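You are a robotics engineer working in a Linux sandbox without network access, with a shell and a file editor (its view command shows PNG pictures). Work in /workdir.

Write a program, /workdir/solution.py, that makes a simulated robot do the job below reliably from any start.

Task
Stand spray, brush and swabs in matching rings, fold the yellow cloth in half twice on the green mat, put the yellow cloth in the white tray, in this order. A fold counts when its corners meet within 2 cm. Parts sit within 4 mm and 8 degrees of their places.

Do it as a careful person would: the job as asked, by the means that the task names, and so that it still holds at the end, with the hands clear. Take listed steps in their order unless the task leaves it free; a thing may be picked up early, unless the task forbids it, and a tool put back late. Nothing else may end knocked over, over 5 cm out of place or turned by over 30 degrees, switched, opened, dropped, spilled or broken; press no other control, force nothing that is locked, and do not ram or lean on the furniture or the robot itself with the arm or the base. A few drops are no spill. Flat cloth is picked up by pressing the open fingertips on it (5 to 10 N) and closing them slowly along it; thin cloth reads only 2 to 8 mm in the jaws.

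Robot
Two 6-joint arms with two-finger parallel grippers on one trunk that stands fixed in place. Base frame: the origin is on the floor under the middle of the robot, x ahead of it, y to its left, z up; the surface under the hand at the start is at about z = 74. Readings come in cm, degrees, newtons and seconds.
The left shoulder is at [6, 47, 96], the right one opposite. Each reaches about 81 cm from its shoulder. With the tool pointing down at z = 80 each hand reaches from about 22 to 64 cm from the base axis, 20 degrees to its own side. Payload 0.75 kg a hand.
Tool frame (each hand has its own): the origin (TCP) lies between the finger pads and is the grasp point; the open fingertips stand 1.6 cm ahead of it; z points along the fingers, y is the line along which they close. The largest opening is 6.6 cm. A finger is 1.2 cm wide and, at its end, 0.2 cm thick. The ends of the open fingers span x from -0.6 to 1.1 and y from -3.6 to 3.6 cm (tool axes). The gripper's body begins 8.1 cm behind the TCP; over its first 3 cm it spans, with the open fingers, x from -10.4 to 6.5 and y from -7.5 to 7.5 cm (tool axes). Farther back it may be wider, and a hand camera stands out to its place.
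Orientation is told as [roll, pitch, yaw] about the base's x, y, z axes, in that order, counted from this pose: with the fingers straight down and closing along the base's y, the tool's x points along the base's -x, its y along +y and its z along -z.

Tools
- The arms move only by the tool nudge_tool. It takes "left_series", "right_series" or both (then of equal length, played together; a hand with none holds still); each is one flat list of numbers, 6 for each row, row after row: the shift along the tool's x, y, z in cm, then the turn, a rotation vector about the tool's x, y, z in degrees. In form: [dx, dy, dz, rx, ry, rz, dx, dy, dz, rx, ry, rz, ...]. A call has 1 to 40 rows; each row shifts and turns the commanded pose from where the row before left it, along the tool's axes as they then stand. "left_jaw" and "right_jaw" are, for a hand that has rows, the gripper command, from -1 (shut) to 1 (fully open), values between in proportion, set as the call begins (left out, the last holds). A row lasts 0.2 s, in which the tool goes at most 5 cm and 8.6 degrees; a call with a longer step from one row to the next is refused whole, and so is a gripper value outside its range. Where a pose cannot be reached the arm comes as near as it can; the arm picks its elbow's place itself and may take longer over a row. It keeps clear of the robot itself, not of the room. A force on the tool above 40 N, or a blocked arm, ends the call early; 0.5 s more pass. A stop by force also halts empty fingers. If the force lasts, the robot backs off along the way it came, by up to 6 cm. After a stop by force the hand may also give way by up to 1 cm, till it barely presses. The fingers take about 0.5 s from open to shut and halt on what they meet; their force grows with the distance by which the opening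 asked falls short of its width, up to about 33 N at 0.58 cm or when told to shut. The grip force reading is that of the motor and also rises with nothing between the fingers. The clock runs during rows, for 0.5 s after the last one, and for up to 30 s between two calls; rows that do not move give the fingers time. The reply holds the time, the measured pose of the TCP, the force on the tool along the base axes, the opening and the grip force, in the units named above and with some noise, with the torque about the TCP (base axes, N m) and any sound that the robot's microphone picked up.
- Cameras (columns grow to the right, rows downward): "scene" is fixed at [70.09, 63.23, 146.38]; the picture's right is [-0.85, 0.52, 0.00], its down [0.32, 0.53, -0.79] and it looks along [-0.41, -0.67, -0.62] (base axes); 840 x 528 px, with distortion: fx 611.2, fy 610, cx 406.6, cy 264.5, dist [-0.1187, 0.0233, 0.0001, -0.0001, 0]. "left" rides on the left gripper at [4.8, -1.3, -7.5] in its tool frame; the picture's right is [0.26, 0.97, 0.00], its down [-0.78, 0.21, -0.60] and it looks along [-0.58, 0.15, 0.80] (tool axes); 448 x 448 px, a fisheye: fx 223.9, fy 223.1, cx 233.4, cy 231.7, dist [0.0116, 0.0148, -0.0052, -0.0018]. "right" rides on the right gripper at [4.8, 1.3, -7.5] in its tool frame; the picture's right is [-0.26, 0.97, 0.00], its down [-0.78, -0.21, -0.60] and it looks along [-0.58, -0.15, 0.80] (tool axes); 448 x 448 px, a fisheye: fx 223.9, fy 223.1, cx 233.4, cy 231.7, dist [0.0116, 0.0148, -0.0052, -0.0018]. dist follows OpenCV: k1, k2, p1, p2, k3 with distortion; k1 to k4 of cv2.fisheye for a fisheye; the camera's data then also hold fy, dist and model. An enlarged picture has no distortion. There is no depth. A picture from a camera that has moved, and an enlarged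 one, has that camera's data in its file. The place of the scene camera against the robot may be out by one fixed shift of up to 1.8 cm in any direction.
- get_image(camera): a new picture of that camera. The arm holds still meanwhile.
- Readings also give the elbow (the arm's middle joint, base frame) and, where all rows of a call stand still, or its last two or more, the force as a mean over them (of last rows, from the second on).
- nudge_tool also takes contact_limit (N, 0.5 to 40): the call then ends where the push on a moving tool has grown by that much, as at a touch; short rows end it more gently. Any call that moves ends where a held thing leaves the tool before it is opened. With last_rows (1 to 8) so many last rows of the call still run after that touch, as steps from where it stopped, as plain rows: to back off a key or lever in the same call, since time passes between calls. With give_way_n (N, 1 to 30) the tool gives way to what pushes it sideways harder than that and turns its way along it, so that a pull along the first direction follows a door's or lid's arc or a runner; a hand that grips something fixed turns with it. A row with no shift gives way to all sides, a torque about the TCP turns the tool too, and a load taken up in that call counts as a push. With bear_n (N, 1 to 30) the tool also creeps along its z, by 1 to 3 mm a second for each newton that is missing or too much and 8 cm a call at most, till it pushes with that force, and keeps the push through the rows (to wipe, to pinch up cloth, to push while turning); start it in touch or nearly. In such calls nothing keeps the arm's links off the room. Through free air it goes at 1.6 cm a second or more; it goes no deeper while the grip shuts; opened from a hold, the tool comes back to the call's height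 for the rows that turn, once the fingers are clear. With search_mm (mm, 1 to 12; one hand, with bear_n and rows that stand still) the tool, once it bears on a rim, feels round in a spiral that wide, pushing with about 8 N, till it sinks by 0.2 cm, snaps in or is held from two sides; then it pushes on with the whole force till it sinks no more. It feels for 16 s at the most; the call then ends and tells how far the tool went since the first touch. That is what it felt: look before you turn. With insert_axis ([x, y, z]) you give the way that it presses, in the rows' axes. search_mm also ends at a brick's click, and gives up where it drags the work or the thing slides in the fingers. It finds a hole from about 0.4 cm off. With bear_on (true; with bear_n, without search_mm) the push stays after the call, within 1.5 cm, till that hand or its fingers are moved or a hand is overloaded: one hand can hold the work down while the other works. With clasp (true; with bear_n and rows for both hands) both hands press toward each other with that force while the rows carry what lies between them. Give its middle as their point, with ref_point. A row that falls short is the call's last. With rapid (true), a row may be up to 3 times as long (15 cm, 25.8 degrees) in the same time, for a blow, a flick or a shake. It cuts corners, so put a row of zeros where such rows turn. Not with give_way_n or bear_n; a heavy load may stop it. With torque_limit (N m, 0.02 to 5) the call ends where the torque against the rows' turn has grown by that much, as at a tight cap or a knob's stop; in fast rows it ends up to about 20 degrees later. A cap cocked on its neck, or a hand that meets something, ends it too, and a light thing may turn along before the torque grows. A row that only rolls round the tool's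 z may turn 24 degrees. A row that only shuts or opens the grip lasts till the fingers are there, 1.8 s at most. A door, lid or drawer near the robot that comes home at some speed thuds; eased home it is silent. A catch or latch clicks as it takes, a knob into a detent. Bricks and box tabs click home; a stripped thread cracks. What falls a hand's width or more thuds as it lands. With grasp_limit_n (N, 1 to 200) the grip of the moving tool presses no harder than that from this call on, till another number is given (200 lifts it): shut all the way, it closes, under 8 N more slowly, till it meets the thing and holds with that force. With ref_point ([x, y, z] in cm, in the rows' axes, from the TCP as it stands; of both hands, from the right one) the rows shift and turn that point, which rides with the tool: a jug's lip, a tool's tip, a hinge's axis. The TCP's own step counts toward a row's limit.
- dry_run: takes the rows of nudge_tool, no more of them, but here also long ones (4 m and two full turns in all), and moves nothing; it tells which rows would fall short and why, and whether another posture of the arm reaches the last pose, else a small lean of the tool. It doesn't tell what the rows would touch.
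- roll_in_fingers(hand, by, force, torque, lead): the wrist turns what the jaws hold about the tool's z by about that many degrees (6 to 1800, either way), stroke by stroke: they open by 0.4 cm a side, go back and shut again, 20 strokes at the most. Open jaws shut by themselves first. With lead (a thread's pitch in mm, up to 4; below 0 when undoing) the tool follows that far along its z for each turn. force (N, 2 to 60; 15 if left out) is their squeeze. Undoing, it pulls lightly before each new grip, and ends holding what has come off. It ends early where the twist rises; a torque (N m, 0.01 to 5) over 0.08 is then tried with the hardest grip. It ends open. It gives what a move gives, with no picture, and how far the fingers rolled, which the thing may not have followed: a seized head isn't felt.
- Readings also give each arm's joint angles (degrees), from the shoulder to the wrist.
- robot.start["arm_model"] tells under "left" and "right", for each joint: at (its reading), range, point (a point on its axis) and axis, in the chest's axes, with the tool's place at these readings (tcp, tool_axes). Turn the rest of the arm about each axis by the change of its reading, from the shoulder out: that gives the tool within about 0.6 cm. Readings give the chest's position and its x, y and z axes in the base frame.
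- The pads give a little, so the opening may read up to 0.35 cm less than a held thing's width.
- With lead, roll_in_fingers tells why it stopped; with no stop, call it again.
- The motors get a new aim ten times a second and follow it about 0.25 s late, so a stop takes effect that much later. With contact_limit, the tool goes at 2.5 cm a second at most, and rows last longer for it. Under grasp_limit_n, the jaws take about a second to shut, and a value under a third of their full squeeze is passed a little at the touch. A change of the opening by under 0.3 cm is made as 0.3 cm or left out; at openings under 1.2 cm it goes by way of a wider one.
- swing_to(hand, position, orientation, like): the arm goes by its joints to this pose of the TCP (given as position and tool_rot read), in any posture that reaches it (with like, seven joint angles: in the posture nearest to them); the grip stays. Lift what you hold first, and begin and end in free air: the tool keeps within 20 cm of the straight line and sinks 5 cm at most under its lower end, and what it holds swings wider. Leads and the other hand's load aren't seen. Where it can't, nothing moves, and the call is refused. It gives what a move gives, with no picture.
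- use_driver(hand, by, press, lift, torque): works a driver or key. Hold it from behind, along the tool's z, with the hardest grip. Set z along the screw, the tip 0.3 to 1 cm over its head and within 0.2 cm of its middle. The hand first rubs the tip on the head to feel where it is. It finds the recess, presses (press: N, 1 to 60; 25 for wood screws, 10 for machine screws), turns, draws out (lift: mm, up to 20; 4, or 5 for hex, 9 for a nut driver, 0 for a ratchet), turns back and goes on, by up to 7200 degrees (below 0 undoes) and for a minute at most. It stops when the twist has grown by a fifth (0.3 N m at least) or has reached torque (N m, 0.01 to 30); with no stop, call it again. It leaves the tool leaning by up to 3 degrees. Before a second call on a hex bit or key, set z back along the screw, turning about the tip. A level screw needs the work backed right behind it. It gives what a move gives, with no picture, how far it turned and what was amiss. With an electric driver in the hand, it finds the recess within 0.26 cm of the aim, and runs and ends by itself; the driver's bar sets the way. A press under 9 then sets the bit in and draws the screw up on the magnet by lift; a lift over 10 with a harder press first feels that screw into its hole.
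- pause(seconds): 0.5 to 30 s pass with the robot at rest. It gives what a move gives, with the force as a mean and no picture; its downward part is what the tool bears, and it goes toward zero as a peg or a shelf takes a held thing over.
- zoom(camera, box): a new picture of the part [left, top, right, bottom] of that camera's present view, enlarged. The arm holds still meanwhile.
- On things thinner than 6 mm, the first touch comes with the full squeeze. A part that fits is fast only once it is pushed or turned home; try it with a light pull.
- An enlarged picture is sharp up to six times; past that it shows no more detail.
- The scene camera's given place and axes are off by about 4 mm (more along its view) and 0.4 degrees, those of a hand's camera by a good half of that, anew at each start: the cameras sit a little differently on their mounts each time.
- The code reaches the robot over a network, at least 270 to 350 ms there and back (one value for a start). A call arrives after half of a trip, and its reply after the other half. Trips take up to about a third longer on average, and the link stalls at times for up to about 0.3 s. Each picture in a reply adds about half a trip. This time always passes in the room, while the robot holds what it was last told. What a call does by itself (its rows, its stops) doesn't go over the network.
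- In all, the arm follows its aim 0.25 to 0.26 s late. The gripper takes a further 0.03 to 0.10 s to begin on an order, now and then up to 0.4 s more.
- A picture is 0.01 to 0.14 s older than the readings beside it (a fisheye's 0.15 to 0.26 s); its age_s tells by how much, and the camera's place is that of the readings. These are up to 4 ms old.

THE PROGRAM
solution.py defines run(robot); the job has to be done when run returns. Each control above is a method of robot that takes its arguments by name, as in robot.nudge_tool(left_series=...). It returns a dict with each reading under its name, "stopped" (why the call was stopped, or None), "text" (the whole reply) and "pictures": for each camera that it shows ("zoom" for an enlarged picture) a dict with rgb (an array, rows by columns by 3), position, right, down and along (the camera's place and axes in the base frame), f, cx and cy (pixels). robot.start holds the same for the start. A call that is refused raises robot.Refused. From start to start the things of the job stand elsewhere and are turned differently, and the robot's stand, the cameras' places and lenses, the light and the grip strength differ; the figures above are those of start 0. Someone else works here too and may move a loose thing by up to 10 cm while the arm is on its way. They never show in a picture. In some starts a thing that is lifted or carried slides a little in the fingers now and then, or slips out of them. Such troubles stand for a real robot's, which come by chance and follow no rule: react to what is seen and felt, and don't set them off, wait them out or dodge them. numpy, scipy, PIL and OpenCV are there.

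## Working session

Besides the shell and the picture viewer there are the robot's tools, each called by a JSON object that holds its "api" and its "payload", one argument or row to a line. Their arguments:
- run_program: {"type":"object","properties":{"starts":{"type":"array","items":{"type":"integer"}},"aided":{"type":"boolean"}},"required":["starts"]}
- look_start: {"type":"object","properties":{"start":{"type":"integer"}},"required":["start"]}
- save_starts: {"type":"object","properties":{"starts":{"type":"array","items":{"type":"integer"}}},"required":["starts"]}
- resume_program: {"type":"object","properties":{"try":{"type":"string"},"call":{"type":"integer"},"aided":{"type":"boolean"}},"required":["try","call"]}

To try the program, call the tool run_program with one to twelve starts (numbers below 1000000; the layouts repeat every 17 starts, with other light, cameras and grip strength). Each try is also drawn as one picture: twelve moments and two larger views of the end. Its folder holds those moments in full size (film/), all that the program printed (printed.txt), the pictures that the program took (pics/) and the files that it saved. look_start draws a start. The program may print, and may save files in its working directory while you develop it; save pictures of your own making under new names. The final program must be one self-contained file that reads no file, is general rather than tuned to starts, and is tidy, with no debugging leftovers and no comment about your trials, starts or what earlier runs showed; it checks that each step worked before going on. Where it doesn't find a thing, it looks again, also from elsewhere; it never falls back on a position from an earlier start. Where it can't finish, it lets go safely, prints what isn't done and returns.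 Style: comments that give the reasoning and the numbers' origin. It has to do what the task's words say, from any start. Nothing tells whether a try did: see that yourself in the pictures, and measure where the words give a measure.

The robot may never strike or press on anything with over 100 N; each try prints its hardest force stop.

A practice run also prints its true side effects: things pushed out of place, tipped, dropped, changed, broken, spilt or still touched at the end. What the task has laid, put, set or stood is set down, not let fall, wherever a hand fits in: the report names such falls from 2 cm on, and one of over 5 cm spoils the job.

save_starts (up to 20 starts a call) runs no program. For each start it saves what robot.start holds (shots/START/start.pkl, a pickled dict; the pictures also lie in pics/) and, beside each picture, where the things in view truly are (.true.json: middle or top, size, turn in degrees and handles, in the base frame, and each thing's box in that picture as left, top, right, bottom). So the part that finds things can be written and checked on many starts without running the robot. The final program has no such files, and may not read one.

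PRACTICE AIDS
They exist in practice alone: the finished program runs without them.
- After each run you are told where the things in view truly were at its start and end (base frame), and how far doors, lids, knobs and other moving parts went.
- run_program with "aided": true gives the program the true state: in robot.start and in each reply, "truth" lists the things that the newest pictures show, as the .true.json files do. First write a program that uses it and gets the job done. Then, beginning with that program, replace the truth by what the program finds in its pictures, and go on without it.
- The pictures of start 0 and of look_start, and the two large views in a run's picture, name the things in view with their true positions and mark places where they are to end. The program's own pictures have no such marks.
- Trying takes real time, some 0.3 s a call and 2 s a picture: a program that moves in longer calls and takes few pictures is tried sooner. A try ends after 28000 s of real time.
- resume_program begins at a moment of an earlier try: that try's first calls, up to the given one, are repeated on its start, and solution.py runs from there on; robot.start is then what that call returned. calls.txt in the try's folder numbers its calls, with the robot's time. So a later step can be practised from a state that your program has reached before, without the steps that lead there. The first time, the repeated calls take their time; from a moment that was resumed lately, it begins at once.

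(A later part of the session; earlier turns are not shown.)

{"api": "run_program", "payload": {
  "starts": [340,358,376,394,412,430,448,466,484,502,520,538],
  "aided": true
}}

```text
start 340: the program ran to its end; ended at 111 s after 76 calls; force stops 0; side effects: none; picture: runs/043_start340/film.png
truly, at the start (base frame, cm): screen spray middle [61.4, -45.0, 79.6], turned 40.0 degrees; dust brush middle [69.0, -16.5, 78.2], turned 88.0 degrees; swab tube middle [67.9, -31.0, 78.0], turned -88.0 degrees; yellow cloth middle [46.0, 7.0, 74.3], its own corners [[27.6, 22.0, 74.3], [31.1, -10.2, 74.3], [63.3, -7.4, 74.3], [59.8, 24.8, 74.3]], 100% lying open; green mat top [47.3, 8.0, 74.2], turned 90.0 degrees; white tray top [39.1, -25.0, 74.4], turned 90.0 degrees; white tray middle [41.8, -25.0, 75.7], turned -90.0 degrees; battery cell middle [42.8, -43.0, 75.5], turned 90.0 degrees; battery cell middle [46.8, -43.0, 75.5], turned -90.0 degrees; battery cell middle [38.8, -43.0, 75.5], turned 90.0 degrees; battery cell middle [50.8, -43.0, 75.5], turned -90.0 degrees; cell rest middle [44.8, -43.0, 74.5], turned -90.0 degrees; battery cell middle [34.8, -43.0, 75.5], turned -90.0 degrees; battery cell middle [54.8, -43.0, 75.5], turned 90.0 degrees; lower battery shell middle [44.8, -64.0, 74.6], turned -90.0 degrees; upper battery shell middle [56.3, -64.0, 74.7], turned -90.0 degrees
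truly, at the end (base frame, cm): screen spray middle [52.0, -18.8, 80.0], turned 69.0 degrees; dust brush middle [51.9, -25.3, 78.6], turned 118.0 degrees; swab tube middle [67.9, -31.0, 78.0], turned -88.0 degrees; yellow cloth middle [46.0, 7.0, 74.3], its own corners [[27.6, 22.0, 74.3], [31.1, -10.2, 74.3], [63.3, -7.4, 74.3], [59.8, 24.8, 74.3]], 100% lying open; green mat top [47.3, 8.0, 74.2], turned 90.0 degrees; white tray top [39.1, -25.1, 74.4], turned 90.0 degrees; white tray middle [41.8, -25.1, 75.7], turned -90.0 degrees; battery cell middle [50.8, -43.0, 75.5], turned -90.0 degrees; battery cell middle [54.8, -43.0, 75.5], turned 90.0 degrees; battery cell middle [46.8, -43.0, 75.5], turned -90.0 degrees; battery cell middle [42.8, -43.0, 75.5], turned 90.0 degrees; cell rest middle [44.8, -43.0, 74.5], turned -90.0 degrees; battery cell middle [38.8, -43.0, 75.5], turned 90.0 degrees; battery cell middle [34.8, -43.0, 75.5], turned -90.0 degrees; port board middle [48.8, 58.8, 75.6], turned -90.0 degrees; phone battery middle [48.7, 65.4, 75.7], turned -90.0 degrees
Stopped: the brush or the tray was not found. Not done: stand the brush in its ring; stand the swabs in its ring; fold the cloth in half; fold it in half again; put it in the tray.

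start 358: the program ran to its end; ended at 280 s after 167 calls; force stops 0; side effects: none; picture: runs/043_start358/film.png
truly, at the start (base frame, cm): screen spray middle [67.2, -24.4, 79.6], turned -13.0 degrees; dust brush middle [61.3, -25.4, 78.2], turned -84.0 degrees; swab tube middle [62.6, -31.8, 78.0], turned 173.0 degrees; yellow cloth middle [46.0, 10.0, 74.3], its own corners [[29.6, 26.9, 74.3], [29.3, -5.4, 74.3], [61.6, -6.2, 74.3], [61.8, 26.1, 74.3]], 100% lying open; green mat top [47.3, 8.0, 74.2], turned 90.0 degrees; white tray top [39.1, -25.0, 74.4], turned 90.0 degrees; white tray middle [41.8, -25.0, 75.7], turned -90.0 degrees; battery cell middle [42.8, -43.0, 75.5], turned 90.0 degrees; battery cell middle [38.8, -43.0, 75.5], turned 90.0 degrees; battery cell middle [46.8, -43.0, 75.5], turned -90.0 degrees; battery cell middle [34.8, -43.0, 75.5], turned -90.0 degrees; cell rest middle [44.8, -43.0, 74.5], turned -90.0 degrees; battery cell middle [50.8, -43.0, 75.5], turned -90.0 degrees; battery cell middle [54.8, -43.0, 75.5], turned 90.0 degrees
truly, at the end (base frame, cm): screen spray middle [52.0, -18.6, 80.0], turned 21.0 degrees; dust brush middle [51.9, -25.1, 78.6], turned -59.0 degrees; swab tube middle [51.9, -31.3, 78.4], turned -179.0 degrees; yellow cloth middle [37.5, 14.3, 74.7], its own corners [[45.6, 22.1, 74.3], [44.6, 21.9, 74.7], [44.6, 23.3, 74.5], [44.9, 21.4, 74.5]], 28% lying open; green mat top [47.3, 8.0, 74.2], turned 90.0 degrees; white tray top [39.1, -25.0, 74.4], turned 90.0 degrees; port board middle [48.8, 58.8, 75.6], turned -90.0 degrees; loudspeaker middle [54.7, 58.8, 75.7], turned -90.0 degrees; white tray middle [41.8, -25.0, 75.7], turned -90.0 degrees
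Stopped: the corners of the second fold were not seen to meet. Not done: fold it in half again; put it in the tray.

start 376: the program ran to its end; ended at 343 s after 218 calls; force stops 0; side effects: none; picture: runs/043_start376/film.png
truly, at the start (base frame, cm): screen spray middle [71.4, -23.9, 79.6], turned 0.0 degrees; dust brush middle [58.7, -35.9, 78.2], turned -178.0 degrees; swab tube middle [58.8, -26.3, 78.0], turned -145.0 degrees; yellow cloth middle [50.5, -1.5, 74.3], its own corners [[31.9, 13.1, 74.3], [35.9, -18.9, 74.3], [68.0, -15.5, 74.3], [64.0, 16.5, 74.3]], 100% lying open; green mat top [47.3, -2.0, 74.2], turned 90.0 degrees; white tray top [39.1, -35.0, 74.4], turned 90.0 degrees; white tray middle [41.8, -35.0, 75.7], turned -90.0 degrees; battery cell middle [42.8, -53.0, 75.5], turned 90.0 degrees; battery cell middle [38.8, -53.0, 75.5], turned 90.0 degrees; battery cell middle [46.8, -53.0, 75.5], turned -90.0 degrees; battery cell middle [34.8, -53.0, 75.5], turned -90.0 degrees; cell rest middle [44.8, -53.0, 74.5], turned -90.0 degrees; battery cell middle [50.8, -53.0, 75.5], turned -90.0 degrees; battery cell middle [54.8, -53.0, 75.5], turned 90.0 degrees
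truly, at the end (base frame, cm): screen spray middle [52.0, -28.6, 80.0], turned -22.0 degrees; dust brush middle [52.0, -35.3, 78.6], turned -175.0 degrees; swab tube middle [51.9, -41.4, 78.4], turned 148.0 degrees; yellow cloth middle [37.4, -34.7, 74.9], its own corners [[45.0, -27.3, 74.5], [45.1, -27.3, 74.9], [45.2, -26.1, 74.7], [45.1, -28.1, 74.6]], 27% lying open; green mat top [47.3, -2.0, 74.2], turned 90.0 degrees; white tray top [39.1, -35.0, 74.4], turned 90.0 degrees; white tray middle [41.8, -35.0, 75.7], turned -90.0 degrees; battery cell middle [46.8, -53.0, 75.5], turned -90.0 degrees; battery cell middle [50.8, -53.0, 75.5], turned -90.0 degrees; battery cell middle [42.8, -53.0, 75.5], turned 90.0 degrees; battery cell middle [54.8, -53.0, 75.5], turned 90.0 degrees; cell rest middle [44.8, -53.0, 74.5], turned -90.0 degrees; battery cell middle [38.8, -53.0, 75.5], turned 90.0 degrees; battery cell middle [34.8, -53.0, 75.5], turned -90.0 degrees; port board middle [48.8, 48.8, 75.6], turned -90.0 degrees; loudspeaker middle [54.7, 48.8, 75.7], turned -90.0 degrees

start 394: the program ran to its end; ended at 124 s after 76 calls; force stops 0; side effects: none; picture: runs/043_start394/film.png
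truly, at the start (base frame, cm): screen spray middle [63.0, -22.0, 79.6], turned 85.0 degrees; dust brush middle [58.3, -20.8, 78.2], turned 3.0 degrees; swab tube middle [67.3, -28.1, 78.0], turned 127.0 degrees; yellow cloth middle [45.0, 7.6, 74.3], its own corners [[26.7, 22.7, 74.3], [30.0, -9.4, 74.3], [62.2, -6.9, 74.3], [58.9, 25.3, 74.3]], 100% lying open; green mat top [47.3, 8.0, 74.2], turned 90.0 degrees; white tray top [39.1, -25.0, 74.4], turned 90.0 degrees; minus contact middle [35.6, -83.1, 75.5], turned -90.0 degrees; bridge contact middle [42.2, -83.1, 75.5], turned -90.0 degrees; contact rest middle [44.8, -85.5, 74.5], turned -90.0 degrees; lower battery shell middle [44.8, -64.0, 74.6], turned -90.0 degrees; upper battery shell middle [56.3, -64.0, 74.7], turned -90.0 degrees; battery cell middle [34.8, -43.0, 75.5], turned -90.0 degrees
truly, at the end (base frame, cm): screen spray middle [51.8, -18.5, 80.0], turned 128.0 degrees; dust brush middle [52.0, -25.1, 78.6], turned -69.0 degrees; swab tube middle [67.3, -28.1, 78.0], turned 127.0 degrees; yellow cloth middle [45.0, 7.6, 74.3], its own corners [[26.7, 22.7, 74.3], [30.0, -9.4, 74.3], [62.2, -6.9, 74.3], [58.9, 25.3, 74.3]], 100% lying open; green mat top [47.3, 8.0, 74.2], turned 90.0 degrees; white tray top [39.1, -25.0, 74.4], turned 90.0 degrees; white tray middle [41.8, -25.0, 75.7], turned -90.0 degrees; battery cell middle [50.8, -43.0, 75.5], turned -90.0 degrees; battery cell middle [54.8, -43.0, 75.5], turned 90.0 degrees; battery cell middle [46.8, -43.0, 75.5], turned -90.0 degrees; battery cell middle [42.8, -43.0, 75.5], turned 90.0 degrees; cell rest middle [44.8, -43.0, 74.5], turned -90.0 degrees; battery cell middle [38.8, -43.0, 75.5], turned 90.0 degrees; battery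 cell middle [34.8, -43.0, 75.5], turned -90.0 degrees; port board middle [48.8, 58.8, 75.6], turned -90.0 degrees; loudspeaker middle [54.7, 58.8, 75.7], turned -90.0 degrees
Stopped: the brush or the tray was not found. Not done: stand the brush in its ring; stand the swabs in its ring; fold the cloth in half; fold it in half again; put it in the tray.

start 412: the program ran to its end; ended at 119 s after 76 calls; force stops 0; side effects: none; picture: runs/043_start412/film.png
truly, at the start (base frame, cm): screen spray middle [63.7, -40.5, 79.6], turned -136.0 degrees; dust brush middle [59.7, -25.6, 78.2], turned -145.0 degrees; swab tube middle [68.8, -22.5, 78.0], turned -136.0 degrees; yellow cloth middle [47.5, 6.2, 74.3], its own corners [[29.7, 21.9, 74.3], [32.0, -10.4, 74.3], [64.2, -8.8, 74.3], [62.0, 23.4, 74.3]], 100% lying open; green mat top [47.3, 3.0, 74.2], turned 90.0 degrees; white tray top [39.1, -30.0, 74.4], turned 90.0 degrees; minus contact middle [35.6, -88.1, 75.5], turned -90.0 degrees; bridge contact middle [42.2, -88.1, 75.5], turned -90.0 degrees; lower battery shell middle [44.8, -69.0, 74.6], turned -90.0 degrees; contact rest middle [44.8, -90.5, 74.5], turned -90.0 degrees; battery cell middle [34.8, -48.0, 75.5], turned -90.0 degrees; upper battery shell middle [56.3, -69.0, 74.7], turned -90.0 degrees; battery cell middle [38.8, -48.0, 75.5], turned 90.0 degrees; battery cell middle [42.8, -48.0, 75.5], turned 90.0 degrees; white tray middle [41.8, -30.0, 75.7], turned -90.0 degrees; cell rest middle [44.8, -48.0, 74.5], turned -90.0 degrees
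truly, at the end (base frame, cm): screen spray middle [52.0, -23.6, 80.0], turned -112.0 degrees; dust brush middle [52.0, -30.1, 78.6], turned 176.0 degrees; swab tube middle [68.8, -22.5, 78.0], turned -136.0 degrees; yellow cloth middle [47.5, 6.2, 74.3], its own corners [[29.7, 21.9, 74.3], [32.0, -10.4, 74.3], [64.2, -8.8, 74.3], [62.0, 23.4, 74.3]], 100% lying open; green mat top [47.3, 3.0, 74.2], turned 90.0 degrees; white tray top [39.2, -30.0, 74.4], turned 90.0 degrees; white tray middle [41.9, -30.0, 75.7], turned -90.0 degrees; battery cell middle [50.8, -48.0, 75.5], turned -90.0 degrees; battery cell middle [54.8, -48.0, 75.5], turned 90.0 degrees; battery cell middle [46.8, -48.0, 75.5], turned -90.0 degrees; battery cell middle [42.8, -48.0, 75.5], turned 90.0 degrees; cell rest middle [44.8, -48.0, 74.5], turned -90.0 degrees; battery cell middle [38.8, -48.0, 75.5], turned 90.0 degrees; battery cell middle [34.8, -48.0, 75.5], turned -90.0 degrees; port board middle [48.8, 53.8, 75.6], turned -90.0 degrees; loudspeaker middle [54.7, 53.8, 75.7], turned -90.0 degrees
Stopped: the brush or the tray was not found. Not done: stand the brush in its ring; stand the swabs in its ring; fold the cloth in half; fold it in half again; put it in the tray.

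start 430: the program ran to its end; ended at 118 s after 76 calls; force stops 0; side effects: none; picture: runs/043_start430/film.png
truly, at the start (base frame, cm): screen spray middle [72.9, -24.1, 79.6], turned 88.0 degrees; dust brush middle [60.4, -28.3, 78.2], turned -36.0 degrees; swab tube middle [61.7, -41.7, 78.0], turned 133.0 degrees; yellow cloth middle [48.7, -3.0, 74.3], its own corners [[29.2, 10.5, 74.3], [35.2, -21.3, 74.3], [67.0, -16.0, 74.3], [61.1, 15.8, 74.3]], 100% lying open; green mat top [47.3, -2.0, 74.2], turned 90.0 degrees; white tray top [39.1, -35.0, 74.4], turned 90.0 degrees; white tray middle [41.8, -35.0, 75.7], turned -90.0 degrees; battery cell middle [34.8, -53.0, 75.5], turned -90.0 degrees; battery cell middle [38.8, -53.0, 75.5], turned 90.0 degrees; battery cell middle [42.8, -53.0, 75.5], turned 90.0 degrees; cell rest middle [44.8, -53.0, 74.5], turned -90.0 degrees; battery cell middle [46.8, -53.0, 75.5], turned -90.0 degrees; battery cell middle [50.8, -53.0, 75.5], turned -90.0 degrees; battery cell middle [54.8, -53.0, 75.5], turned 90.0 degrees
truly, at the end (base frame, cm): screen spray middle [51.9, -28.6, 80.0], turned 65.0 degrees; dust brush middle [51.9, -35.3, 78.6], turned -77.0 degrees; swab tube middle [61.7, -41.7, 78.0], turned 133.0 degrees; yellow cloth middle [48.7, -3.0, 74.3], its own corners [[29.2, 10.5, 74.3], [35.2, -21.3, 74.3], [67.0, -16.0, 74.3], [61.1, 15.8, 74.3]], 100% lying open; green mat top [47.3, -2.0, 74.2], turned 90.0 degrees; white tray top [39.1, -35.0, 74.4], turned 90.0 degrees; white tray middle [41.8, -35.0, 75.7], turned -90.0 degrees; battery cell middle [50.8, -53.0, 75.5], turned -90.0 degrees; battery cell middle [46.8, -53.0, 75.5], turned -90.0 degrees;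 battery cell middle [54.8, -53.0, 75.5], turned 90.0 degrees; battery cell middle [42.8, -53.0, 75.5], turned 90.0 degrees; cell rest middle [44.8, -53.0, 74.5], turned -90.0 degrees; battery cell middle [38.8, -53.0, 75.5], turned 90.0 degrees; battery cell middle [34.8, -53.0, 75.5], turned -90.0 degrees; port board middle [48.8, 48.8, 75.6], turned -90.0 degrees; loudspeaker middle [54.7, 48.8, 75.7], turned -90.0 degrees
Stopped: the brush or the tray was not found. Not done: stand the brush in its ring; stand the swabs in its ring; fold the cloth in half; fold it in half again; put it in the tray.

start 448: the program ran to its end; ended at 126 s after 85 calls; force stops 0; side effects: none; picture: runs/043_start448/film.png
truly, at the start (base frame, cm): screen spray middle [61.7, -24.2, 79.6], turned 8.0 degrees; dust brush middle [62.6, -29.7, 78.2], turned 40.0 degrees; swab tube middle [70.8, -25.0, 78.0], turned -26.0 degrees; yellow cloth middle [49.1, 4.6, 74.3], its own corners [[30.7, 19.5, 74.3], [34.2, -12.6, 74.3], [66.4, -9.7, 74.3], [62.9, 22.4, 74.3]], 100% lying open; green mat top [47.3, 8.0, 74.2], turned 90.0 degrees; white tray top [39.1, -25.0, 74.4], turned 90.0 degrees; minus contact middle [35.6, -83.1, 75.5], turned -90.0 degrees; bridge contact middle [42.2, -83.1, 75.5], turned -90.0 degrees; contact rest middle [44.8, -85.5, 74.5], turned -90.0 degrees; lower battery shell middle [44.8, -64.0, 74.6], turned -90.0 degrees; upper battery shell middle [56.3, -64.0, 74.7], turned -90.0 degrees; white tray middle [41.8, -25.0, 75.7], turned -90.0 degrees; battery cell middle [34.8, -43.0, 75.5], turned -90.0 degrees; battery cell middle [38.8, -43.0, 75.5], turned 90.0 degrees; battery cell middle [42.8, -43.0, 75.5], turned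 90.0 degrees
truly, at the end (base frame, cm): screen spray middle [51.9, -18.5, 80.0], turned 60.0 degrees; dust brush middle [51.9, -25.2, 78.6], turned 53.0 degrees; swab tube middle [70.8, -25.0, 78.0], turned -26.0 degrees; yellow cloth middle [49.1, 4.6, 74.3], its own corners [[30.7, 19.5, 74.3], [34.2, -12.6, 74.3], [66.4, -9.7, 74.3], [62.9, 22.4, 74.3]], 100% lying open; green mat top [47.3, 8.0, 74.2], turned 90.0 degrees; white tray top [39.1, -24.9, 74.4], turned 90.0 degrees; white tray middle [41.8, -24.9, 75.7], turned -90.0 degrees; battery cell middle [50.8, -43.0, 75.5], turned -90.0 degrees; battery cell middle [54.8, -43.0, 75.5], turned 90.0 degrees; battery cell middle [46.8, -43.0, 75.5], turned -90.0 degrees; battery cell middle [42.8, -43.0, 75.5], turned 90.0 degrees; cell rest middle [44.8, -43.0, 74.5], turned -90.0 degrees; battery cell middle [38.8, -43.0, 75.5], turned 90.0 degrees; battery cell middle [34.8, -43.0, 75.5], turned -90.0 degrees; port board middle [48.8, 58.8, 75.6], turned -90.0 degrees; phone battery middle [48.7, 65.4, 75.7], turned -90.0 degrees
Stopped: the brush or the tray was not found. Not done: stand the brush in its ring; stand the swabs in its ring; fold the cloth in half; fold it in half again; put it in the tray.

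start 466: the program ran to its end; ended at 132 s after 85 calls; force stops 0; side effects: none; picture: runs/043_start466/film.png
truly, at the start (base frame, cm): screen spray middle [67.1, -28.9, 79.6], turned -89.0 degrees; dust brush middle [61.1, -39.8, 78.2], turned 88.0 degrees; swab tube middle [60.6, -25.8, 78.0], turned -92.0 degrees; yellow cloth middle [49.2, 7.8, 74.3], its own corners [[32.6, 24.6, 74.3], [32.7, -7.7, 74.3], [65.0, -8.3, 74.3], [64.9, 24.0, 74.3]], 100% lying open; green mat top [47.3, 8.0, 74.2], turned 90.0 degrees; white tray top [39.1, -25.0, 74.4], turned 90.0 degrees; minus contact middle [35.6, -83.1, 75.5], turned -90.0 degrees; bridge contact middle [42.2, -83.1, 75.5], turned -90.0 degrees; contact rest middle [44.8, -85.5, 74.5], turned -90.0 degrees; lower battery shell middle [44.8, -64.0, 74.6], turned -90.0 degrees; white tray middle [41.8, -25.0, 75.7], turned -90.0 degrees
truly, at the end (base frame, cm): screen spray middle [52.1, -18.6, 80.0], turned -60.0 degrees; dust brush middle [52.0, -25.1, 78.6], turned 106.0 degrees; swab tube middle [60.6, -25.8, 78.0], turned -92.0 degrees; yellow cloth middle [49.2, 7.8, 74.3], its own corners [[32.6, 24.6, 74.3], [32.7, -7.7, 74.3], [65.0, -8.3, 74.3], [64.9, 24.0, 74.3]], 100% lying open; green mat top [47.3, 8.0, 74.2], turned 90.0 degrees; white tray top [39.1, -25.0, 74.4], turned 90.0 degrees; white tray middle [41.8, -25.0, 75.7], turned -90.0 degrees; battery cell middle [50.8, -43.0, 75.5], turned -90.0 degrees; battery cell middle [54.8, -43.0, 75.5], turned 90.0 degrees; battery cell middle [46.8, -43.0, 75.5], turned -90.0 degrees; battery cell middle [42.8, -43.0, 75.5], turned 90.0 degrees; cell rest middle [44.8, -43.0, 74.5], turned -90.0 degrees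; battery cell middle [38.8, -43.0, 75.5], turned 90.0 degrees; battery cell middle [34.8, -43.0, 75.5], turned -90.0 degrees; port board middle [48.8, 58.8, 75.6], turned -90.0 degrees; loudspeaker middle [54.7, 58.8, 75.7], turned -90.0 degrees
Stopped: the brush or the tray was not found. Not done: stand the brush in its ring; stand the swabs in its ring; fold the cloth in half; fold it in half again; put it in the tray.

start 484: the program ran to its end; ended at 117 s after 76 calls; force stops 0; side effects: none; picture: runs/043_start484/film.png
truly, at the start (base frame, cm): screen spray middle [59.1, -27.2, 79.6], turned 175.0 degrees; dust brush middle [71.4, -20.6, 78.2], turned 16.0 degrees; swab tube middle [63.7, -17.4, 78.0], turned 33.0 degrees; yellow cloth middle [46.0, 5.9, 74.3], its own corners [[28.0, 21.3, 74.3], [30.7, -10.9, 74.3], [62.9, -8.9, 74.3], [60.3, 23.3, 74.3]], 100% lying open; green mat top [47.3, 8.0, 74.2], turned 90.0 degrees; white tray top [39.1, -25.0, 74.4], turned 90.0 degrees; minus contact middle [35.6, -83.1, 75.5], turned -90.0 degrees; bridge contact middle [42.2, -83.1, 75.5], turned -90.0 degrees; contact rest middle [44.8, -85.5, 74.5], turned -90.0 degrees; lower battery shell middle [44.8, -64.0, 74.6], turned -90.0 degrees; upper battery shell middle [56.3, -64.0, 74.7], turned -90.0 degrees; battery cell middle [34.8, -43.0, 75.5], turned -90.0 degrees; battery cell middle [38.8, -43.0, 75.5], turned 90.0 degrees; white tray middle [41.8, -25.0, 75.7], turned -90.0 degrees; battery cell middle [42.8, -43.0, 75.5], turned 90.0 degrees
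truly, at the end (base frame, cm): screen spray middle [52.0, -18.5, 80.0], turned -173.0 degrees; dust brush middle [52.1, -25.1, 78.6], turned 27.0 degrees; swab tube middle [63.7, -17.4, 78.0], turned 33.0 degrees; yellow cloth middle [46.0, 5.9, 74.3], its own corners [[28.0, 21.3, 74.3], [30.7, -10.9, 74.3], [62.9, -8.9, 74.3], [60.3, 23.3, 74.3]], 100% lying open; green mat top [47.3, 8.0, 74.2], turned 90.0 degrees; white tray top [39.1, -25.0, 74.4], turned 90.0 degrees; white tray middle [41.8, -25.0, 75.7], turned -90.0 degrees; battery cell middle [50.8, -43.0, 75.5], turned -90.0 degrees; battery cell middle [54.8, -43.0, 75.5], turned 90.0 degrees; battery cell middle [46.8, -43.0, 75.5], turned -90.0 degrees; battery cell middle [42.8, -43.0, 75.5], turned 90.0 degrees; cell rest middle [44.8, -43.0, 74.5], turned -90.0 degrees; battery cell middle [38.8, -43.0, 75.5], turned 90.0 degrees; battery cell middle [34.8, -43.0, 75.5], turned -90.0 degrees; port board middle [48.8, 58.8, 75.6], turned -90.0 degrees; upper battery shell middle [56.3, -64.0, 74.7], turned -90.0 degrees
Stopped: the brush or the tray was not found. Not done: stand the brush in its ring; stand the swabs in its ring; fold the cloth in half; fold it in half again; put it in the tray.

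start 502: the program ran to its end; ended at 284 s after 171 calls; force stops 0; side effects: none; picture: runs/043_start502/film.png
truly, at the start (base frame, cm): screen spray middle [60.0, -22.8, 79.6], turned 149.0 degrees; dust brush middle [60.8, -35.2, 78.2], turned -93.0 degrees; swab tube middle [68.4, -33.7, 78.0], turned -13.0 degrees; yellow cloth middle [45.0, 10.9, 74.3], its own corners [[26.7, 25.9, 74.3], [30.1, -6.2, 74.3], [62.2, -3.5, 74.3], [58.8, 28.6, 74.3]], 100% lying open; green mat top [47.3, 8.0, 74.2], turned 90.0 degrees; white tray top [39.1, -25.0, 74.4], turned 90.0 degrees; minus contact middle [35.6, -83.1, 75.5], turned -90.0 degrees; bridge contact middle [42.2, -83.1, 75.5], turned -90.0 degrees; contact rest middle [44.8, -85.5, 74.5], turned -90.0 degrees; lower battery shell middle [44.8, -64.0, 74.6], turned -90.0 degrees; upper battery shell middle [56.3, -64.0, 74.7], turned -90.0 degrees; battery cell middle [34.8, -43.0, 75.5], turned -90.0 degrees; battery cell middle [38.8, -43.0, 75.5], turned 90.0 degrees; battery cell middle [42.8, -43.0, 75.5], turned 90.0 degrees
truly, at the end (base frame, cm): screen spray middle [52.0, -18.6, 80.0], turned 157.0 degrees; dust brush middle [52.1, -25.2, 78.6], turned -80.0 degrees; swab tube middle [52.0, -31.4, 78.4], turned 4.0 degrees; yellow cloth middle [39.8, -25.1, 74.9], its own corners [[47.5, -17.5, 74.5], [47.3, -17.4, 74.8], [47.1, -16.0, 74.7], [47.4, -18.2, 74.7]], 27% lying open; green mat top [47.3, 8.0, 74.2], turned 90.0 degrees; white tray top [39.1, -25.0, 74.4], turned 90.0 degrees; white tray middle [41.8, -25.0, 75.7], turned -90.0 degrees; battery cell middle [50.8, -43.0, 75.5], turned -90.0 degrees; battery cell middle [46.8, -43.0, 75.5],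 turned -90.0 degrees; battery cell middle [54.8, -43.0, 75.5], turned 90.0 degrees; battery cell middle [42.8, -43.0, 75.5], turned 90.0 degrees; cell rest middle [44.8, -43.0, 74.5], turned -90.0 degrees; battery cell middle [38.8, -43.0, 75.5], turned 90.0 degrees; battery cell middle [34.8, -43.0, 75.5], turned -90.0 degrees; port board middle [48.8, 58.8, 75.6], turned -90.0 degrees; loudspeaker middle [54.7, 58.8, 75.7], turned -90.0 degrees

start 520: the program ran to its end; ended at 143 s after 85 calls; force stops 0; side effects: none; picture: runs/043_start520/film.png
truly, at the start (base frame, cm): screen spray middle [68.1, -14.7, 79.6], turned 152.0 degrees; dust brush middle [72.3, -28.3, 78.2], turned -13.0 degrees; swab tube middle [62.2, -30.9, 78.0], turned -96.0 degrees; yellow cloth middle [45.4, 7.4, 74.3], its own corners [[27.6, 23.0, 74.3], [29.9, -9.2, 74.3], [62.2, -7.6, 74.3], [59.8, 24.7, 74.3]], 100% lying open; green mat top [47.3, 8.0, 74.2], turned 90.0 degrees; white tray top [39.1, -25.0, 74.4], turned 90.0 degrees; white tray middle [41.8, -25.0, 75.7], turned -90.0 degrees; battery cell middle [38.8, -43.0, 75.5], turned 90.0 degrees; battery cell middle [42.8, -43.0, 75.5], turned 90.0 degrees; battery cell middle [34.8, -43.0, 75.5], turned -90.0 degrees; battery cell middle [46.8, -43.0, 75.5], turned -90.0 degrees; cell rest middle [44.8, -43.0, 74.5], turned -90.0 degrees; battery cell middle [50.8, -43.0, 75.5], turned -90.0 degrees; battery cell middle [54.8, -43.0, 75.5], turned 90.0 degrees
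truly, at the end (base frame, cm): screen spray middle [51.9, -18.7, 80.0], turned 175.0 degrees; dust brush middle [51.9, -25.3, 78.6], turned -7.0 degrees; swab tube middle [62.2, -30.9, 78.0], turned -96.0 degrees; yellow cloth middle [45.4, 7.4, 74.3], its own corners [[27.6, 23.0, 74.3], [29.9, -9.2, 74.3], [62.2, -7.6, 74.3], [59.8, 24.7, 74.3]], 100% lying open; green mat top [47.3, 8.0, 74.2], turned 90.0 degrees; white tray top [38.9, -25.1, 74.4], turned 90.0 degrees; white tray middle [41.6, -25.1, 75.7], turned -90.0 degrees; battery cell middle [50.8, -43.0, 75.5], turned -90.0 degrees; battery cell middle [54.8, -43.0, 75.5], turned 90.0 degrees; battery cell middle [46.8, -43.0, 75.5], turned -90.0 degrees; battery cell middle [42.8, -43.0, 75.5], turned 90.0 degrees; cell rest middle [44.8, -43.0, 74.5], turned -90.0 degrees; battery cell middle [38.8, -43.0, 75.5], turned 90.0 degrees; battery cell middle [34.8, -43.0, 75.5], turned -90.0 degrees; loudspeaker middle [54.7, 58.8, 75.7], turned -90.0 degrees; upper battery shell middle [56.3, -64.0, 74.7], turned -90.0 degrees
Stopped: the brush or the tray was not found. Not done: stand the brush in its ring; stand the swabs in its ring; fold the cloth in half; fold it in half again; put it in the tray.

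start 538: the program ran to its end; ended at 185 s after 143 calls; force stops 0; side effects: kit swabs is still touched; picture: runs/043_start538/film.png
truly, at the start (base frame, cm): screen spray middle [59.4, -21.9, 79.6], turned -11.0 degrees; dust brush middle [61.1, -36.8, 78.2], turned 155.0 degrees; swab tube middle [58.9, -27.8, 78.0], turned -26.0 degrees; yellow cloth middle [45.3, 7.2, 74.3], its own corners [[26.5, 21.6, 74.3], [31.0, -10.4, 74.3], [63.0, -6.6, 74.3], [58.5, 25.4, 74.3]], 100% lying open; green mat top [47.3, 8.0, 74.2], turned 90.0 degrees; white tray top [39.1, -25.0, 74.4], turned 90.0 degrees; battery cell middle [42.8, -43.0, 75.5], turned 90.0 degrees; battery cell middle [38.8, -43.0, 75.5], turned 90.0 degrees; battery cell middle [46.8, -43.0, 75.5], turned -90.0 degrees; battery cell middle [34.8, -43.0, 75.5], turned -90.0 degrees; cell rest middle [44.8, -43.0, 74.5], turned -90.0 degrees; battery cell middle [50.8, -43.0, 75.5], turned -90.0 degrees; battery cell middle [54.8, -43.0, 75.5], turned 90.0 degrees; white tray middle [41.8, -25.0, 75.7], turned -90.0 degrees; lower battery shell middle [44.8, -64.0, 74.6], turned -90.0 degrees; upper battery shell middle [56.3, -64.0, 74.7], turned -90.0 degrees
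truly, at the end (base frame, cm): screen spray middle [51.9, -18.5, 80.0], turned -52.0 degrees; dust brush middle [51.8, -25.2, 78.6], turned 171.0 degrees; swab tube middle [52.4, -30.7, 85.0], turned -47.0 degrees; yellow cloth middle [45.3, 7.2, 74.3], its own corners [[26.5, 21.6, 74.3], [31.0, -10.4, 74.3], [63.0, -6.6, 74.3], [58.5, 25.4, 74.3]], 100% lying open; green mat top [47.3, 8.0, 74.2], turned 90.0 degrees; white tray top [39.1, -25.0, 74.4], turned 90.0 degrees; white tray middle [41.8, -25.0, 75.7], turned -90.0 degrees; battery cell middle [50.8, -43.0, 75.5], turned -90.0 degrees; battery cell middle [54.8, -43.0, 75.5], turned 90.0 degrees; battery cell middle [46.8, -43.0, 75.5], turned -90.0 degrees; cell rest middle [44.8, -43.0, 74.5], turned -90.0 degrees; battery cell middle [42.8, -43.0, 75.5], turned 90.0 degrees; battery cell middle [38.8, -43.0, 75.5], turned 90.0 degrees; battery cell middle [34.8, -43.0, 75.5], turned -90.0 degrees; port board middle [48.8, 58.8, 75.6], turned -90.0 degrees; upper battery shell middle [56.3, -64.0, 74.7], turned -90.0 degrees
Stopped: the swabs would not go into its ring. Not done: stand the swabs in its ring; fold the cloth in half; fold it in half again; put it in the tray.
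```

```bash
cd /workdir/src; cat a_base.py b_rig.py dbg.py
```

```text
import copy

import cv2
import numpy as np
from scipy.spatial import cKDTree
from scipy.spatial.transform import Rotation

# Lengths are in cm and angles in degrees throughout. A pose is a pair (point, 3 x 3 axes).
UP = np.array([0.0, 0.0, 1.0])
FINGERS_DOWN = np.diag([-1.0, 1.0, -1.0])   # the tool's axes at roll = pitch = yaw = 0
TABLE = 74.0                                # the world's heights are counted from the table top
MAT_TOP, MAT_SIZE = TABLE + 0.2, 41.6       # measured on the mat


class Trouble(Exception):
    """A step could not be finished; the message says which."""


# ---------------------------------------------------------------- geometry

def unit(v):
    return v / (np.linalg.norm(v, axis=-1, keepdims=True) + 1e-12)


def length(v):
    return np.linalg.norm(v, axis=-1)


def turn(vector):
    return Rotation.from_rotvec(vector, degrees=True).as_matrix()


def turn_vector(matrix):
    return Rotation.from_matrix(matrix).as_rotvec(degrees=True)


def turn_between(a, b):
    """The shortest turn that takes direction a to direction b."""
    return turn(unit(np.cross(a, b)) * np.degrees(np.arccos(np.clip(unit(a) @ unit(b), -1, 1))))


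def across(axis, toward):
    """The direction square to an axis that lies nearest to another direction."""
    return unit(toward - (toward @ axis) * axis)


def heading(angle):
    return np.array([np.cos(np.radians(angle)), np.sin(np.radians(angle)), 0.0])


def bearing(v):
    return np.degrees(np.arctan2(v[1], v[0]))


def wrap(angle):
    return (angle + 180) % 360 - 180


def at_height(point, z):
    return np.array([point[0], point[1], z], float)


def tool_axes(yaw, lean=0.0, toward=None):
    """Fingers down, turned by yaw, their tips then leant toward a bearing (the yaw if none is given)."""
    toward = yaw if toward is None else toward
    return turn(heading(toward - 90) * lean) @ turn(UP * yaw) @ FINGERS_DOWN


def blend(a, b, share):
    """The pose that lies a share of the way from pose a to pose b."""
    return a[0] + share * (b[0] - a[0]), turn(share * turn_vector(b[1] @ a[1].T)) @ a[1]


# ---------------------------------------------------------------- cameras

class View:
    """A picture with its camera model. `blocked` marks pixels that show the camera's own hand."""

    def __init__(self, picture):
        self.rgb = picture["rgb"]
        self.eye = np.array(picture["position"], float)
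        axes = np.array([picture["right"], picture["down"], picture["along"]], float).T
        self.axes = Rotation.from_matrix(axes).as_matrix()
        self.f = np.array([picture["f"], picture.get("fy", picture["f"])], float)
        self.centre = np.array([picture["cx"], picture["cy"]], float)
        self.fisheye = picture.get("model") == "fisheye"
        self.dist = np.array(picture.get("dist", [0.0] * 5), float)
        self.size = np.array(self.rgb.shape[1::-1])
        self.blocked = np.zeros(self.rgb.shape[:2], np.uint8)
        self.smooth = cv2.GaussianBlur(self.rgb.astype(np.float32), (0, 0), 0.7)

    def moved(self, shift, rotation, about):
        view = copy.copy(self)
        view.eye = about + rotation @ (self.eye - about) + shift
        view.axes = rotation @ self.axes
        return view

    def _stretch(self, r):
        """The lens model's radial factor (OpenCV's; the tangential terms are under 0.1 px)."""
        k, r2 = self.dist, r * r
        if self.fisheye:
            return 1 + r2 * (k[0] + r2 * (k[1] + r2 * (k[2] + r2 * k[3])))
        return 1 + r2 * (k[0] + r2 * k[1])

    def project(self, points):
        local = (np.asarray(points) - self.eye) @ self.axes
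        side = length(local[..., :2]) + 1e-9
        angle = np.arctan2(side, local[..., 2])
        # Angles far outside the field of view are capped, where the lens polynomial would fold back.
        r = np.minimum(angle, 1.6) if self.fisheye else np.tan(np.minimum(angle, 1.0))
        return local[..., :2] * (r * self._stretch(r) / side)[..., None] * self.f + self.centre

    def rays(self, pixels):
        xy = (np.asarray(pixels, float) - self.centre) / self.f
        r = seen = length(xy) + 1e-9
        for _ in range(8):
            r = seen / self._stretch(r)
        angle = r if self.fisheye else np.arctan(r)
        local = np.concatenate([xy * (np.sin(angle) / seen)[..., None], np.cos(angle)[..., None]], -1)
        return local @ self.axes.T

    def on_level(self, pixels, z):
        rays = self.rays(pixels)
        return self.eye + rays * ((z - self.eye[2]) / np.minimum(rays[..., 2], -1e-3))[..., None]

    def sample(self, image, pixels):
        """Bilinear samples of an image, of this picture's size, at pixels of any shape."""
        flat = np.asarray(pixels, np.float32).reshape(-1, 2)
        # remap wants a map of under 32767 pixels a side, so the list is folded into rows.
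        rows = np.resize(flat, (len(flat) // 256 + 1, 256, 2)) if len(flat) else np.zeros((1, 256, 2), np.float32)
        values = cv2.remap(np.asarray(image, np.float32), rows[..., 0], rows[..., 1], cv2.INTER_LINEAR)
        return values.reshape(rows.shape[0] * 256, -1)[:len(flat)].reshape(pixels.shape[:-1] + image.shape[2:])

    def shows(self, points):
        pixels = self.project(points)
        inside = ((pixels > 3) & (pixels < self.size - 4)).all(-1)
        column, row = np.moveaxis(np.clip(pixels, 0, self.size - 1).astype(int), -1, 0)
        return inside & (self.blocked[row, column] == 0)

    def block(self, points, margin=0):
        """Mark the convex hull of some points as hidden, on a copy of the mask."""
        hull = cv2.convexHull(np.clip(self.project(points), -3000, 3000).astype(np.int32))
        self.blocked = cv2.fillConvexPoly(self.blocked.copy(), hull, 1)
        if margin:
            cv2.polylines(self.blocked, [hull], True, 1, 2 * int(margin))

    def colours(self, points):
        """The colours seen at some points, with the grain smoothed."""
        return self.sample(self.smooth, self.project(points))


def hsv(rgb):
    values = np.asarray(rgb, np.float32).reshape(-1, 1, 3) / 255
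    return np.moveaxis((cv2.cvtColor(values, cv2.COLOR_RGB2HSV) if len(values) else values).reshape(rgb.shape), -1, 0)


def is_green(rgb):
    """The mat has hue 137 to 162 and saturation 0.3 to 0.45; the table's saturation is under 0.18."""
    hue, saturation, value = hsv(rgb)
    return (hue > 115) & (hue < 180) & (saturation > 0.22) & (value > 0.22)


def is_yellow(rgb):
    """The cloth has hue 42 to 61 and saturation 0.45 to 0.76; wood lies under hue 38."""
    hue, saturation, value = hsv(rgb)
    return (hue > 38) & (hue < 75) & (saturation > 0.3) & (value > 0.4)


# ---------------------------------------------------------------- the robot

FULL_OPENING = 6.6
TIP = 1.6            # the fingertips stand this far ahead of the TCP
# Friction lets each joint rest anywhere within so many degrees of its aim (measured with small steps).
DEAD_BAND = np.array([0.14, 1.05, 0.42, 0.12, 0.23, 0.12])
SAG = 0.033          # degrees that the shoulder hangs lower for each further cm of reach (measured)


def finger_corners(opening, side):
    """Corners of one finger in the tool frame: a wedge that widens from its tip to 5.2 by 2.7 cm."""
    levels = ((TIP, 0.6, 0.0, 0.3), (-3.5, 2.7, 0.0, 2.7), (-8.1, 2.3, 0.0, 2.7))
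    return np.array([[x, side * (opening / 2 + y), z]
                     for z, half, *faces in levels for x in (-half, half) for y in faces])


class Hand:
    """One hand: its readings, its arm's geometry, and how far it truly lies from where it is read.

    The true pose differs from the read one by a shift and a turn about the TCP that change only slowly
    with the posture, so they are kept from one look of the hand's camera to the next.
    """

    def __init__(self, name, start):
        self.name = name
        self.side = 1 if name == "left" else -1
        model = start["arm_model"][name]
        chain = np.array([model["point"][k] for k in (1, 3, 5)] + [model["tcp"]], float)
        self.shoulder = start["chest position"] + chain[0] @ start["chest axes"]
        self.upper_arm, self.forearm, self.wrist_to_tcp = length(np.diff(chain, axis=0))
        self.shift, self.rotation = np.zeros(3), np.eye(3)
        self.slack = np.zeros(6)   # where each joint's aim lies in its dead band
        self.note(start)
        self.anchor()

    def note(self, reply):
        angles = Rotation.from_euler("xyz", reply[self.name + "_tool_rot"], degrees=True)
        self.read = np.array(reply[self.name + "_position"], float), angles.as_matrix() @ FINGERS_DOWN
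        self.opening = reply[self.name + "_finger_gap"]

    @property
    def pose(self):
        return self.read[0] + self.shift, self.rotation @ self.read[1]

    def as_read(self, pose):
        return pose[0] - self.shift, self.rotation.T @ pose[1]

    def correct(self, shift, rotation):
        self.shift, self.rotation = self.shift + shift, rotation @ self.rotation

    def elbow_and_wrist(self, read):
        wrist = read[0] - self.wrist_to_tcp * read[1][:, 2]
        span = wrist - self.shoulder
        along = (length(span) + (self.upper_arm ** 2 - self.forearm ** 2) / length(span)) / 2
        rise = np.sqrt(max(self.upper_arm ** 2 - along ** 2, 4.0))
        return self.shoulder + along * unit(span) + rise * across(unit(span), UP), wrist

    def stretch(self, pose):
        """How far the wrist lies beyond the arm's full length."""
        return length(self.elbow_and_wrist(self.as_read(pose))[1] - self.shoulder) - self.upper_arm - self.forearm

    def shoulder_is_free(self, pose):
        """The shoulder's range ends with the upper arm 8.8 degrees above level."""
        return unit(self.elbow_and_wrist(self.as_read(pose))[0] - self.shoulder)[2] > np.sin(np.radians(10))

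    def roll(self, pose):
        """How far the last joint is turned from its middle."""
        read = self.as_read(pose)
        elbow, wrist = self.elbow_and_wrist(read)
        _, closing, fingers = read[1].T
        upright = wrap(bearing(wrist - self.shoulder) - bearing(closing) + 90)
        hinge = np.cross(wrist - elbow, fingers)
        return upright + wrap(np.degrees(np.arctan2(np.cross(hinge, closing) @ fingers, hinge @ closing)) - upright)

    def within_reach(self, pose, pivot=np.zeros(3)):
        """A pose, leant about a point of the tool away from the shoulder as far as reach asks for."""
        point, hinge = pose[0] + pose[1] @ pivot, heading(bearing(pose[0] - self.shoulder) - 90)
        for lean in range(50):
            axes = turn(hinge * lean) @ pose[1]
            leant = point - axes @ pivot, axes
            if self.stretch(leant) < -2.0 and self.shoulder_is_free(leant):
                break
        return leant

    def reaches(self, pose):
        """Whether the arm takes a pose with something to spare at each of its limits."""
        read = self.as_read(pose)
        elbow, wrist = self.elbow_and_wrist(read)
        return (self.stretch(pose) < -1.2 and self.shoulder_is_free(pose)
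                and unit(wrist - elbow) @ read[1][:, 2] < np.cos(np.radians(20))   # a straight wrist spins the forearm
                and abs(self.roll(pose)) < 169)                                    # the last joint ends at 175

    def jacobian(self, read):
        """How the tool shifts and turns for one degree of each of the six joints."""
        elbow, wrist = self.elbow_and_wrist(read)
        hinge, forearm, tool = unit(np.cross(UP, wrist - self.shoulder)), unit(wrist - elbow), read[1][:, 2]
        axes = np.array([UP, hinge, hinge, forearm, unit(np.cross(forearm, tool)), tool])
        pivots = np.array([self.shoulder, self.shoulder, elbow, wrist, wrist, wrist])
        return np.c_[np.radians(np.cross(axes, read[0] - pivots)), axes].T

    def joint_steps(self, start, end):
        """The joints' steps between two near poses (damped, for a stretched arm)."""
        jacobian = self.jacobian(end)
        step = np.r_[end[0] - start[0], turn_vector(end[1] @ start[1].T)]
        return np.linalg.solve(jacobian.T @ jacobian + 1e-4 * np.eye(6), jacobian.T @ step)

    def aim_for(self, read):
        """The command under which the arm, with its present slack, rests at a pose."""
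        lag = self.slack.copy()
        lag[1] -= SAG * (length((read[0] - self.shoulder)[:2]) - 30)
        step = self.jacobian(read) @ lag
        return read[0] + step[:3], turn(step[3:]) @ read[1]

    def lead(self, start, end):
        """The command for a short step: each joint that has to move is aimed across its dead band first."""
        # The factor lets a step of a tenth of the band ask for all of it, yet ignores the readings' noise.
        self.slack = np.clip(self.slack + 20 * self.joint_steps(start, end), -DEAD_BAND, DEAD_BAND)
        return self.aim_for(end)

    def anchor(self):
        """Count further steps from where the hand has got to."""
        self.goal, self.aim = self.read, self.aim_for(self.read)


def steps_between(starts, ends, step, angle):
    """Several hands' moves, cut into as many equal steps as the longest needs."""
    count = max(max(length(b[0] - a[0]) / step, length(turn_vector(b[1] @ a[1].T)) / angle, 1)
                for a, b in zip(starts, ends))
    count = int(np.ceil(count))
    return [[blend(a, b, (k + 1) / count) for a, b in zip(starts, ends)] for k in range(count)]


class Rig:
    """The robot's controls, in true poses."""

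    def __init__(self, robot):
        self.robot = robot
        self.left, self.right = self.hands = Hand("left", robot.start), Hand("right", robot.start)
        self.scene_error = np.zeros(3), np.eye(3)

    def play(self, hands, stages, jaws=None, hold=0, **options):
        """Lead the commanded poses through stages (one pose a hand). Returns why it was stopped, or None."""
        rows = []
        for stage in stages:
            for aims in steps_between([hand.aim for hand in hands], stage, 4.9, 8.4):   # the limits of a row
                rows.append([np.r_[(aim[0] - hand.aim[0]) @ hand.aim[1], turn_vector(hand.aim[1].T @ aim[1])]
                             for hand, aim in zip(hands, aims)])
                for hand, aim in zip(hands, aims):
                    hand.aim = aim
        rows = np.array(rows + [np.zeros((len(hands), 6))] * hold).round(4)
        for hand, opening in (jaws or {}).items():
            options[hand.name + "_jaw"] = float(np.clip(2 * opening / FULL_OPENING - 1, -1, 1))
        for first in range(0, len(rows), 40):
            series = {hand.name + "_series": rows[first:first + 40, k].ravel().tolist() for k, hand in enumerate(hands)}
            reply = self.robot.nudge_tool(**series, **options)
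            for hand in self.hands:
                hand.note(reply)
            LOG.call(self, hands, reply, options)  # dbg
            if reply["stopped"]:
                for hand in hands:
                    # A stop makes the measured pose the commanded one.
                    hand.goal, hand.aim, hand.slack = hand.read, hand.read, np.zeros(6)
                break
        return reply["stopped"]

    def move(self, paths, step=3.0, pressing=False, **options):
        """Take hands through lists of true poses, `step` cm to a row of 0.2 s.

        With `pressing`, what a hand falls short is kept as a push, and the next move goes on from the goal.
        """
        hands = list(paths)
        last, stages = [hand.goal for hand in hands], []
        for poses in zip(*paths.values()):
            for reads in steps_between(last, [hand.as_read(pose) for hand, pose in zip(hands, poses)], step, 6.5):
                stages.append([hand.lead(a, b) for hand, a, b in zip(hands, last, reads)])
                last = reads
        for hand, goal in zip(hands, last):
            hand.goal = goal
        stopped = self.play(hands, stages, **options)
        if not (pressing or stopped):
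            for hand in hands:
                hand.anchor()
        return stopped

    def stay(self, hands, rows, **options):
        return self.play(hands, [[hand.aim for hand in hands]], hold=rows - 1, **options)

    def push(self, shifts, rows, **options):
        """Shift the commands of hands that touch something, so that they keep their push."""
        self.play(list(shifts), [[(hand.aim[0] + shift * (k + 1) / rows, hand.aim[1]) for hand, shift in shifts.items()]
                                 for k in range(rows)], **options)

    def ease(self, hands):
        """Take a push back without moving."""
        for hand in hands:
            hand.goal = hand.read
        self.move({hand: [hand.pose] for hand in hands}, hold=1)

    def look(self, hand=None, box=None):
        """A picture from a hand's camera or the scene camera, whole or enlarged, in its true place."""
        camera = hand.name if hand else "scene"
        if box is None:
            view = View(self.robot.get_image(camera=camera)["pictures"][camera])
        else:
            view = View(self.robot.zoom(camera=camera, box=box)["pictures"]["zoom"])
        LOG.picture(self, hand, view)  # dbg
        if hand is None:
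            return view.moved(*self.scene_error, view.eye)
        view = view.moved(hand.shift, hand.rotation, hand.read[0])
        point, axes = hand.pose
        for side in (1, -1):
            corners = finger_corners(hand.opening, side)
            # Points along all chords, since a fisheye bends the finger's edges.
            chords = corners[:, None, None] + np.linspace(0, 1, 5)[:, None] * (corners - corners[:, None])[:, :, None]
            chords = chords.reshape(-1, 3)
            view.block(point + chords[chords[:, 2] > -6] @ axes.T, margin=0.02 * view.f[0])
        if view.fisheye:
            pixels = np.dstack(np.meshgrid(*map(np.arange, view.size)))
            # The lens shows 61 degrees to each side, and the gripper's body fills what looks backward.
            rays = view.rays(pixels)
            view.blocked |= (rays @ view.axes[:, 2] < np.cos(np.radians(61))) | (rays @ axes[:, 2] < 0.1)
        return view

    def enlarge(self, hand, whole, points, margin):
        """An enlarged picture of some points, with a margin in cm; `whole` is the camera's present view."""
        pixels = whole.project(points)
        middle = (pixels.min(0) + pixels.max(0)) / 2
        half = np.ptp(pixels, axis=0) / 2 + margin * whole.f / length(np.mean(points, 0) - whole.eye)
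        half = whole.size * np.clip((half / whole.size).max(), 1 / 12, 1 / 3)   # sharp up to six times
        middle = np.clip(middle, half, whole.size - half)
        return self.look(hand, [int(x) for x in np.r_[middle - half, middle + half]])


import os as _os, re as _re, pickle as _pickle
from PIL import Image as _Image
np.set_printoptions(precision=2, suppress=True, linewidth=200)
_m = _re.findall(r'start(\d+)', _os.getcwd())
START = int(_m[0]) if _m else -1
VAR = START // 17
class _Log:
    def __init__(s): s.f = open('out.txt', 'w') if _m else None; s.calls = []; s.n = 0; s.pics = []; s.truth = {}; s.clock = 0; s.ims = []
    def wrap(s, robot):
        log = s
        class W:
            def __getattr__(w, k):
                a = getattr(robot, k)
                if k in ('start', 'Refused'): return a
                def f(**kw):
                    r = a(**kw); log.n += 1; log.clock = r.get('clock', log.clock); log.see(r); return r
                return f
        s.see(robot.start); return W()
    def see(s, r):
        for t in r.get('truth') or []: s.truth[t['name'] + ('_top' if 'top' in t else '')] = t
    def call(s, rig, aims, reply, options):
        s.calls.append(dict(n=s.n, opt=dict(options), stopped=reply['stopped'], clock=reply['clock'], **{h.name: dict(aim=h.aim, read=h.read, joints=reply[h.name + '_joint angles'], slack=h.slack, moved=h in aims, gap=h.opening, F=reply[h.name + '_wrist_force']) for h in rig.hands}))
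        extra = [l for l in reply['text'].split('\n') if l and not _re.match('(clock|left_|right_|chest|left joints|right joints|truth)', l)]
        extra = [l for l in extra if "stops so far" not in l]
        if extra or reply["stopped"]: P('   text:', reply['stopped'], extra)
    def picture(s, rig, hand, view):
        s.pics.append(dict(n=s.n, cam=hand.name if hand else 'scene', off=(hand.shift, hand.rotation, hand.read[0]) if hand else rig.scene_error, pose=hand.pose if hand else None, gap=hand.opening if hand else None))
    drawing = False
    def edges(s, view, points, seen, good, first):
        if first: s.e = []
        s.e.append((view, points, seen, good))
    def draw(s, H):
        s.cov = np.linalg.inv(H)
        if not s.drawing: return
        last = s.e[-len(s.e) // 7:]
        for view in {id(e[0]): e[0] for e in last}.values():
            U = np.concatenate([view.project(e[1]) for e in last if e[0] is view]); S = np.concatenate([e[2] for e in last if e[0] is view]); G = np.concatenate([e[3] for e in last if e[0] is view])
            if not S.any(): continue
            a = np.maximum(U[S].min(0) - 15, 0).astype(int); b = np.minimum(U[S].max(0) + 15, view.size).astype(int); z = 300 / max(b - a)
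            m = cv2.resize(view.rgb[a[1]:b[1], a[0]:b[0]], None, fx=z, fy=z, interpolation=cv2.INTER_CUBIC)
            for u, sn, g in zip(U, S, G): cv2.circle(m, tuple(((u - a + .5) * z).astype(int).tolist()), 1, (0, 255, 0) if g else (255, 0, 255) if sn else (255, 255, 0), -1)
            s.k = getattr(s, 'k', 0) + 1; cv2.putText(m, str(s.n), (2, 12), 0, .45, (255, 255, 0)); s.image(m, '%03d' % s.k)
    def keep(s, tag, *views, **extra):
        if _m: _pickle.dump(dict(views=[{k: v for k, v in w.__dict__.items() if k != 'smooth'} for w in views], truth=s.truth.get('yellow cloth'), **extra), open(f'keep_{s.n:03d}_{tag}.pkl', 'wb'))
    def save(s):
        _pickle.dump(dict(calls=s.calls, pics=s.pics), open('log.pkl', 'wb'))
    def image(s, m, tag=''):
        if _m: _Image.fromarray(m).save(f'dbg_{s.n:03d}_{tag}.png')
        else: s.ims.append(m)
LOG = _Log()
def P(*a): print(f'#{LOG.n} t={LOG.clock:.0f}', *a, file=LOG.f, flush=True)
def SHOW(tag, *hands):
    for h in hands:
        p, R = h.pose; P(tag, h.name[0], p, Rotation.from_matrix(R @ FINGERS_DOWN).as_euler('xyz', degrees=True).round(1), 'gap', h.opening, 'lag', h.aim[0] - h.read[0], 'F', LOG.calls[-1][h.name]['F'])
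def TRUE(name):
    t = LOG.truth.get(name); return None if t is None else (t.get('own_corners') or (t.get('centre'), t.get('tilt')))

def SHOWMISS(poses):
    P('  miss', *[x for h, p in poses.items() for x in (h.name[0], p[0] - h.pose[0], turn_vector(p[1] @ h.pose[1].T).round(1))])
NAMES = dict(spray='screen spray', brush='dust brush', swabs='swab tube')
```

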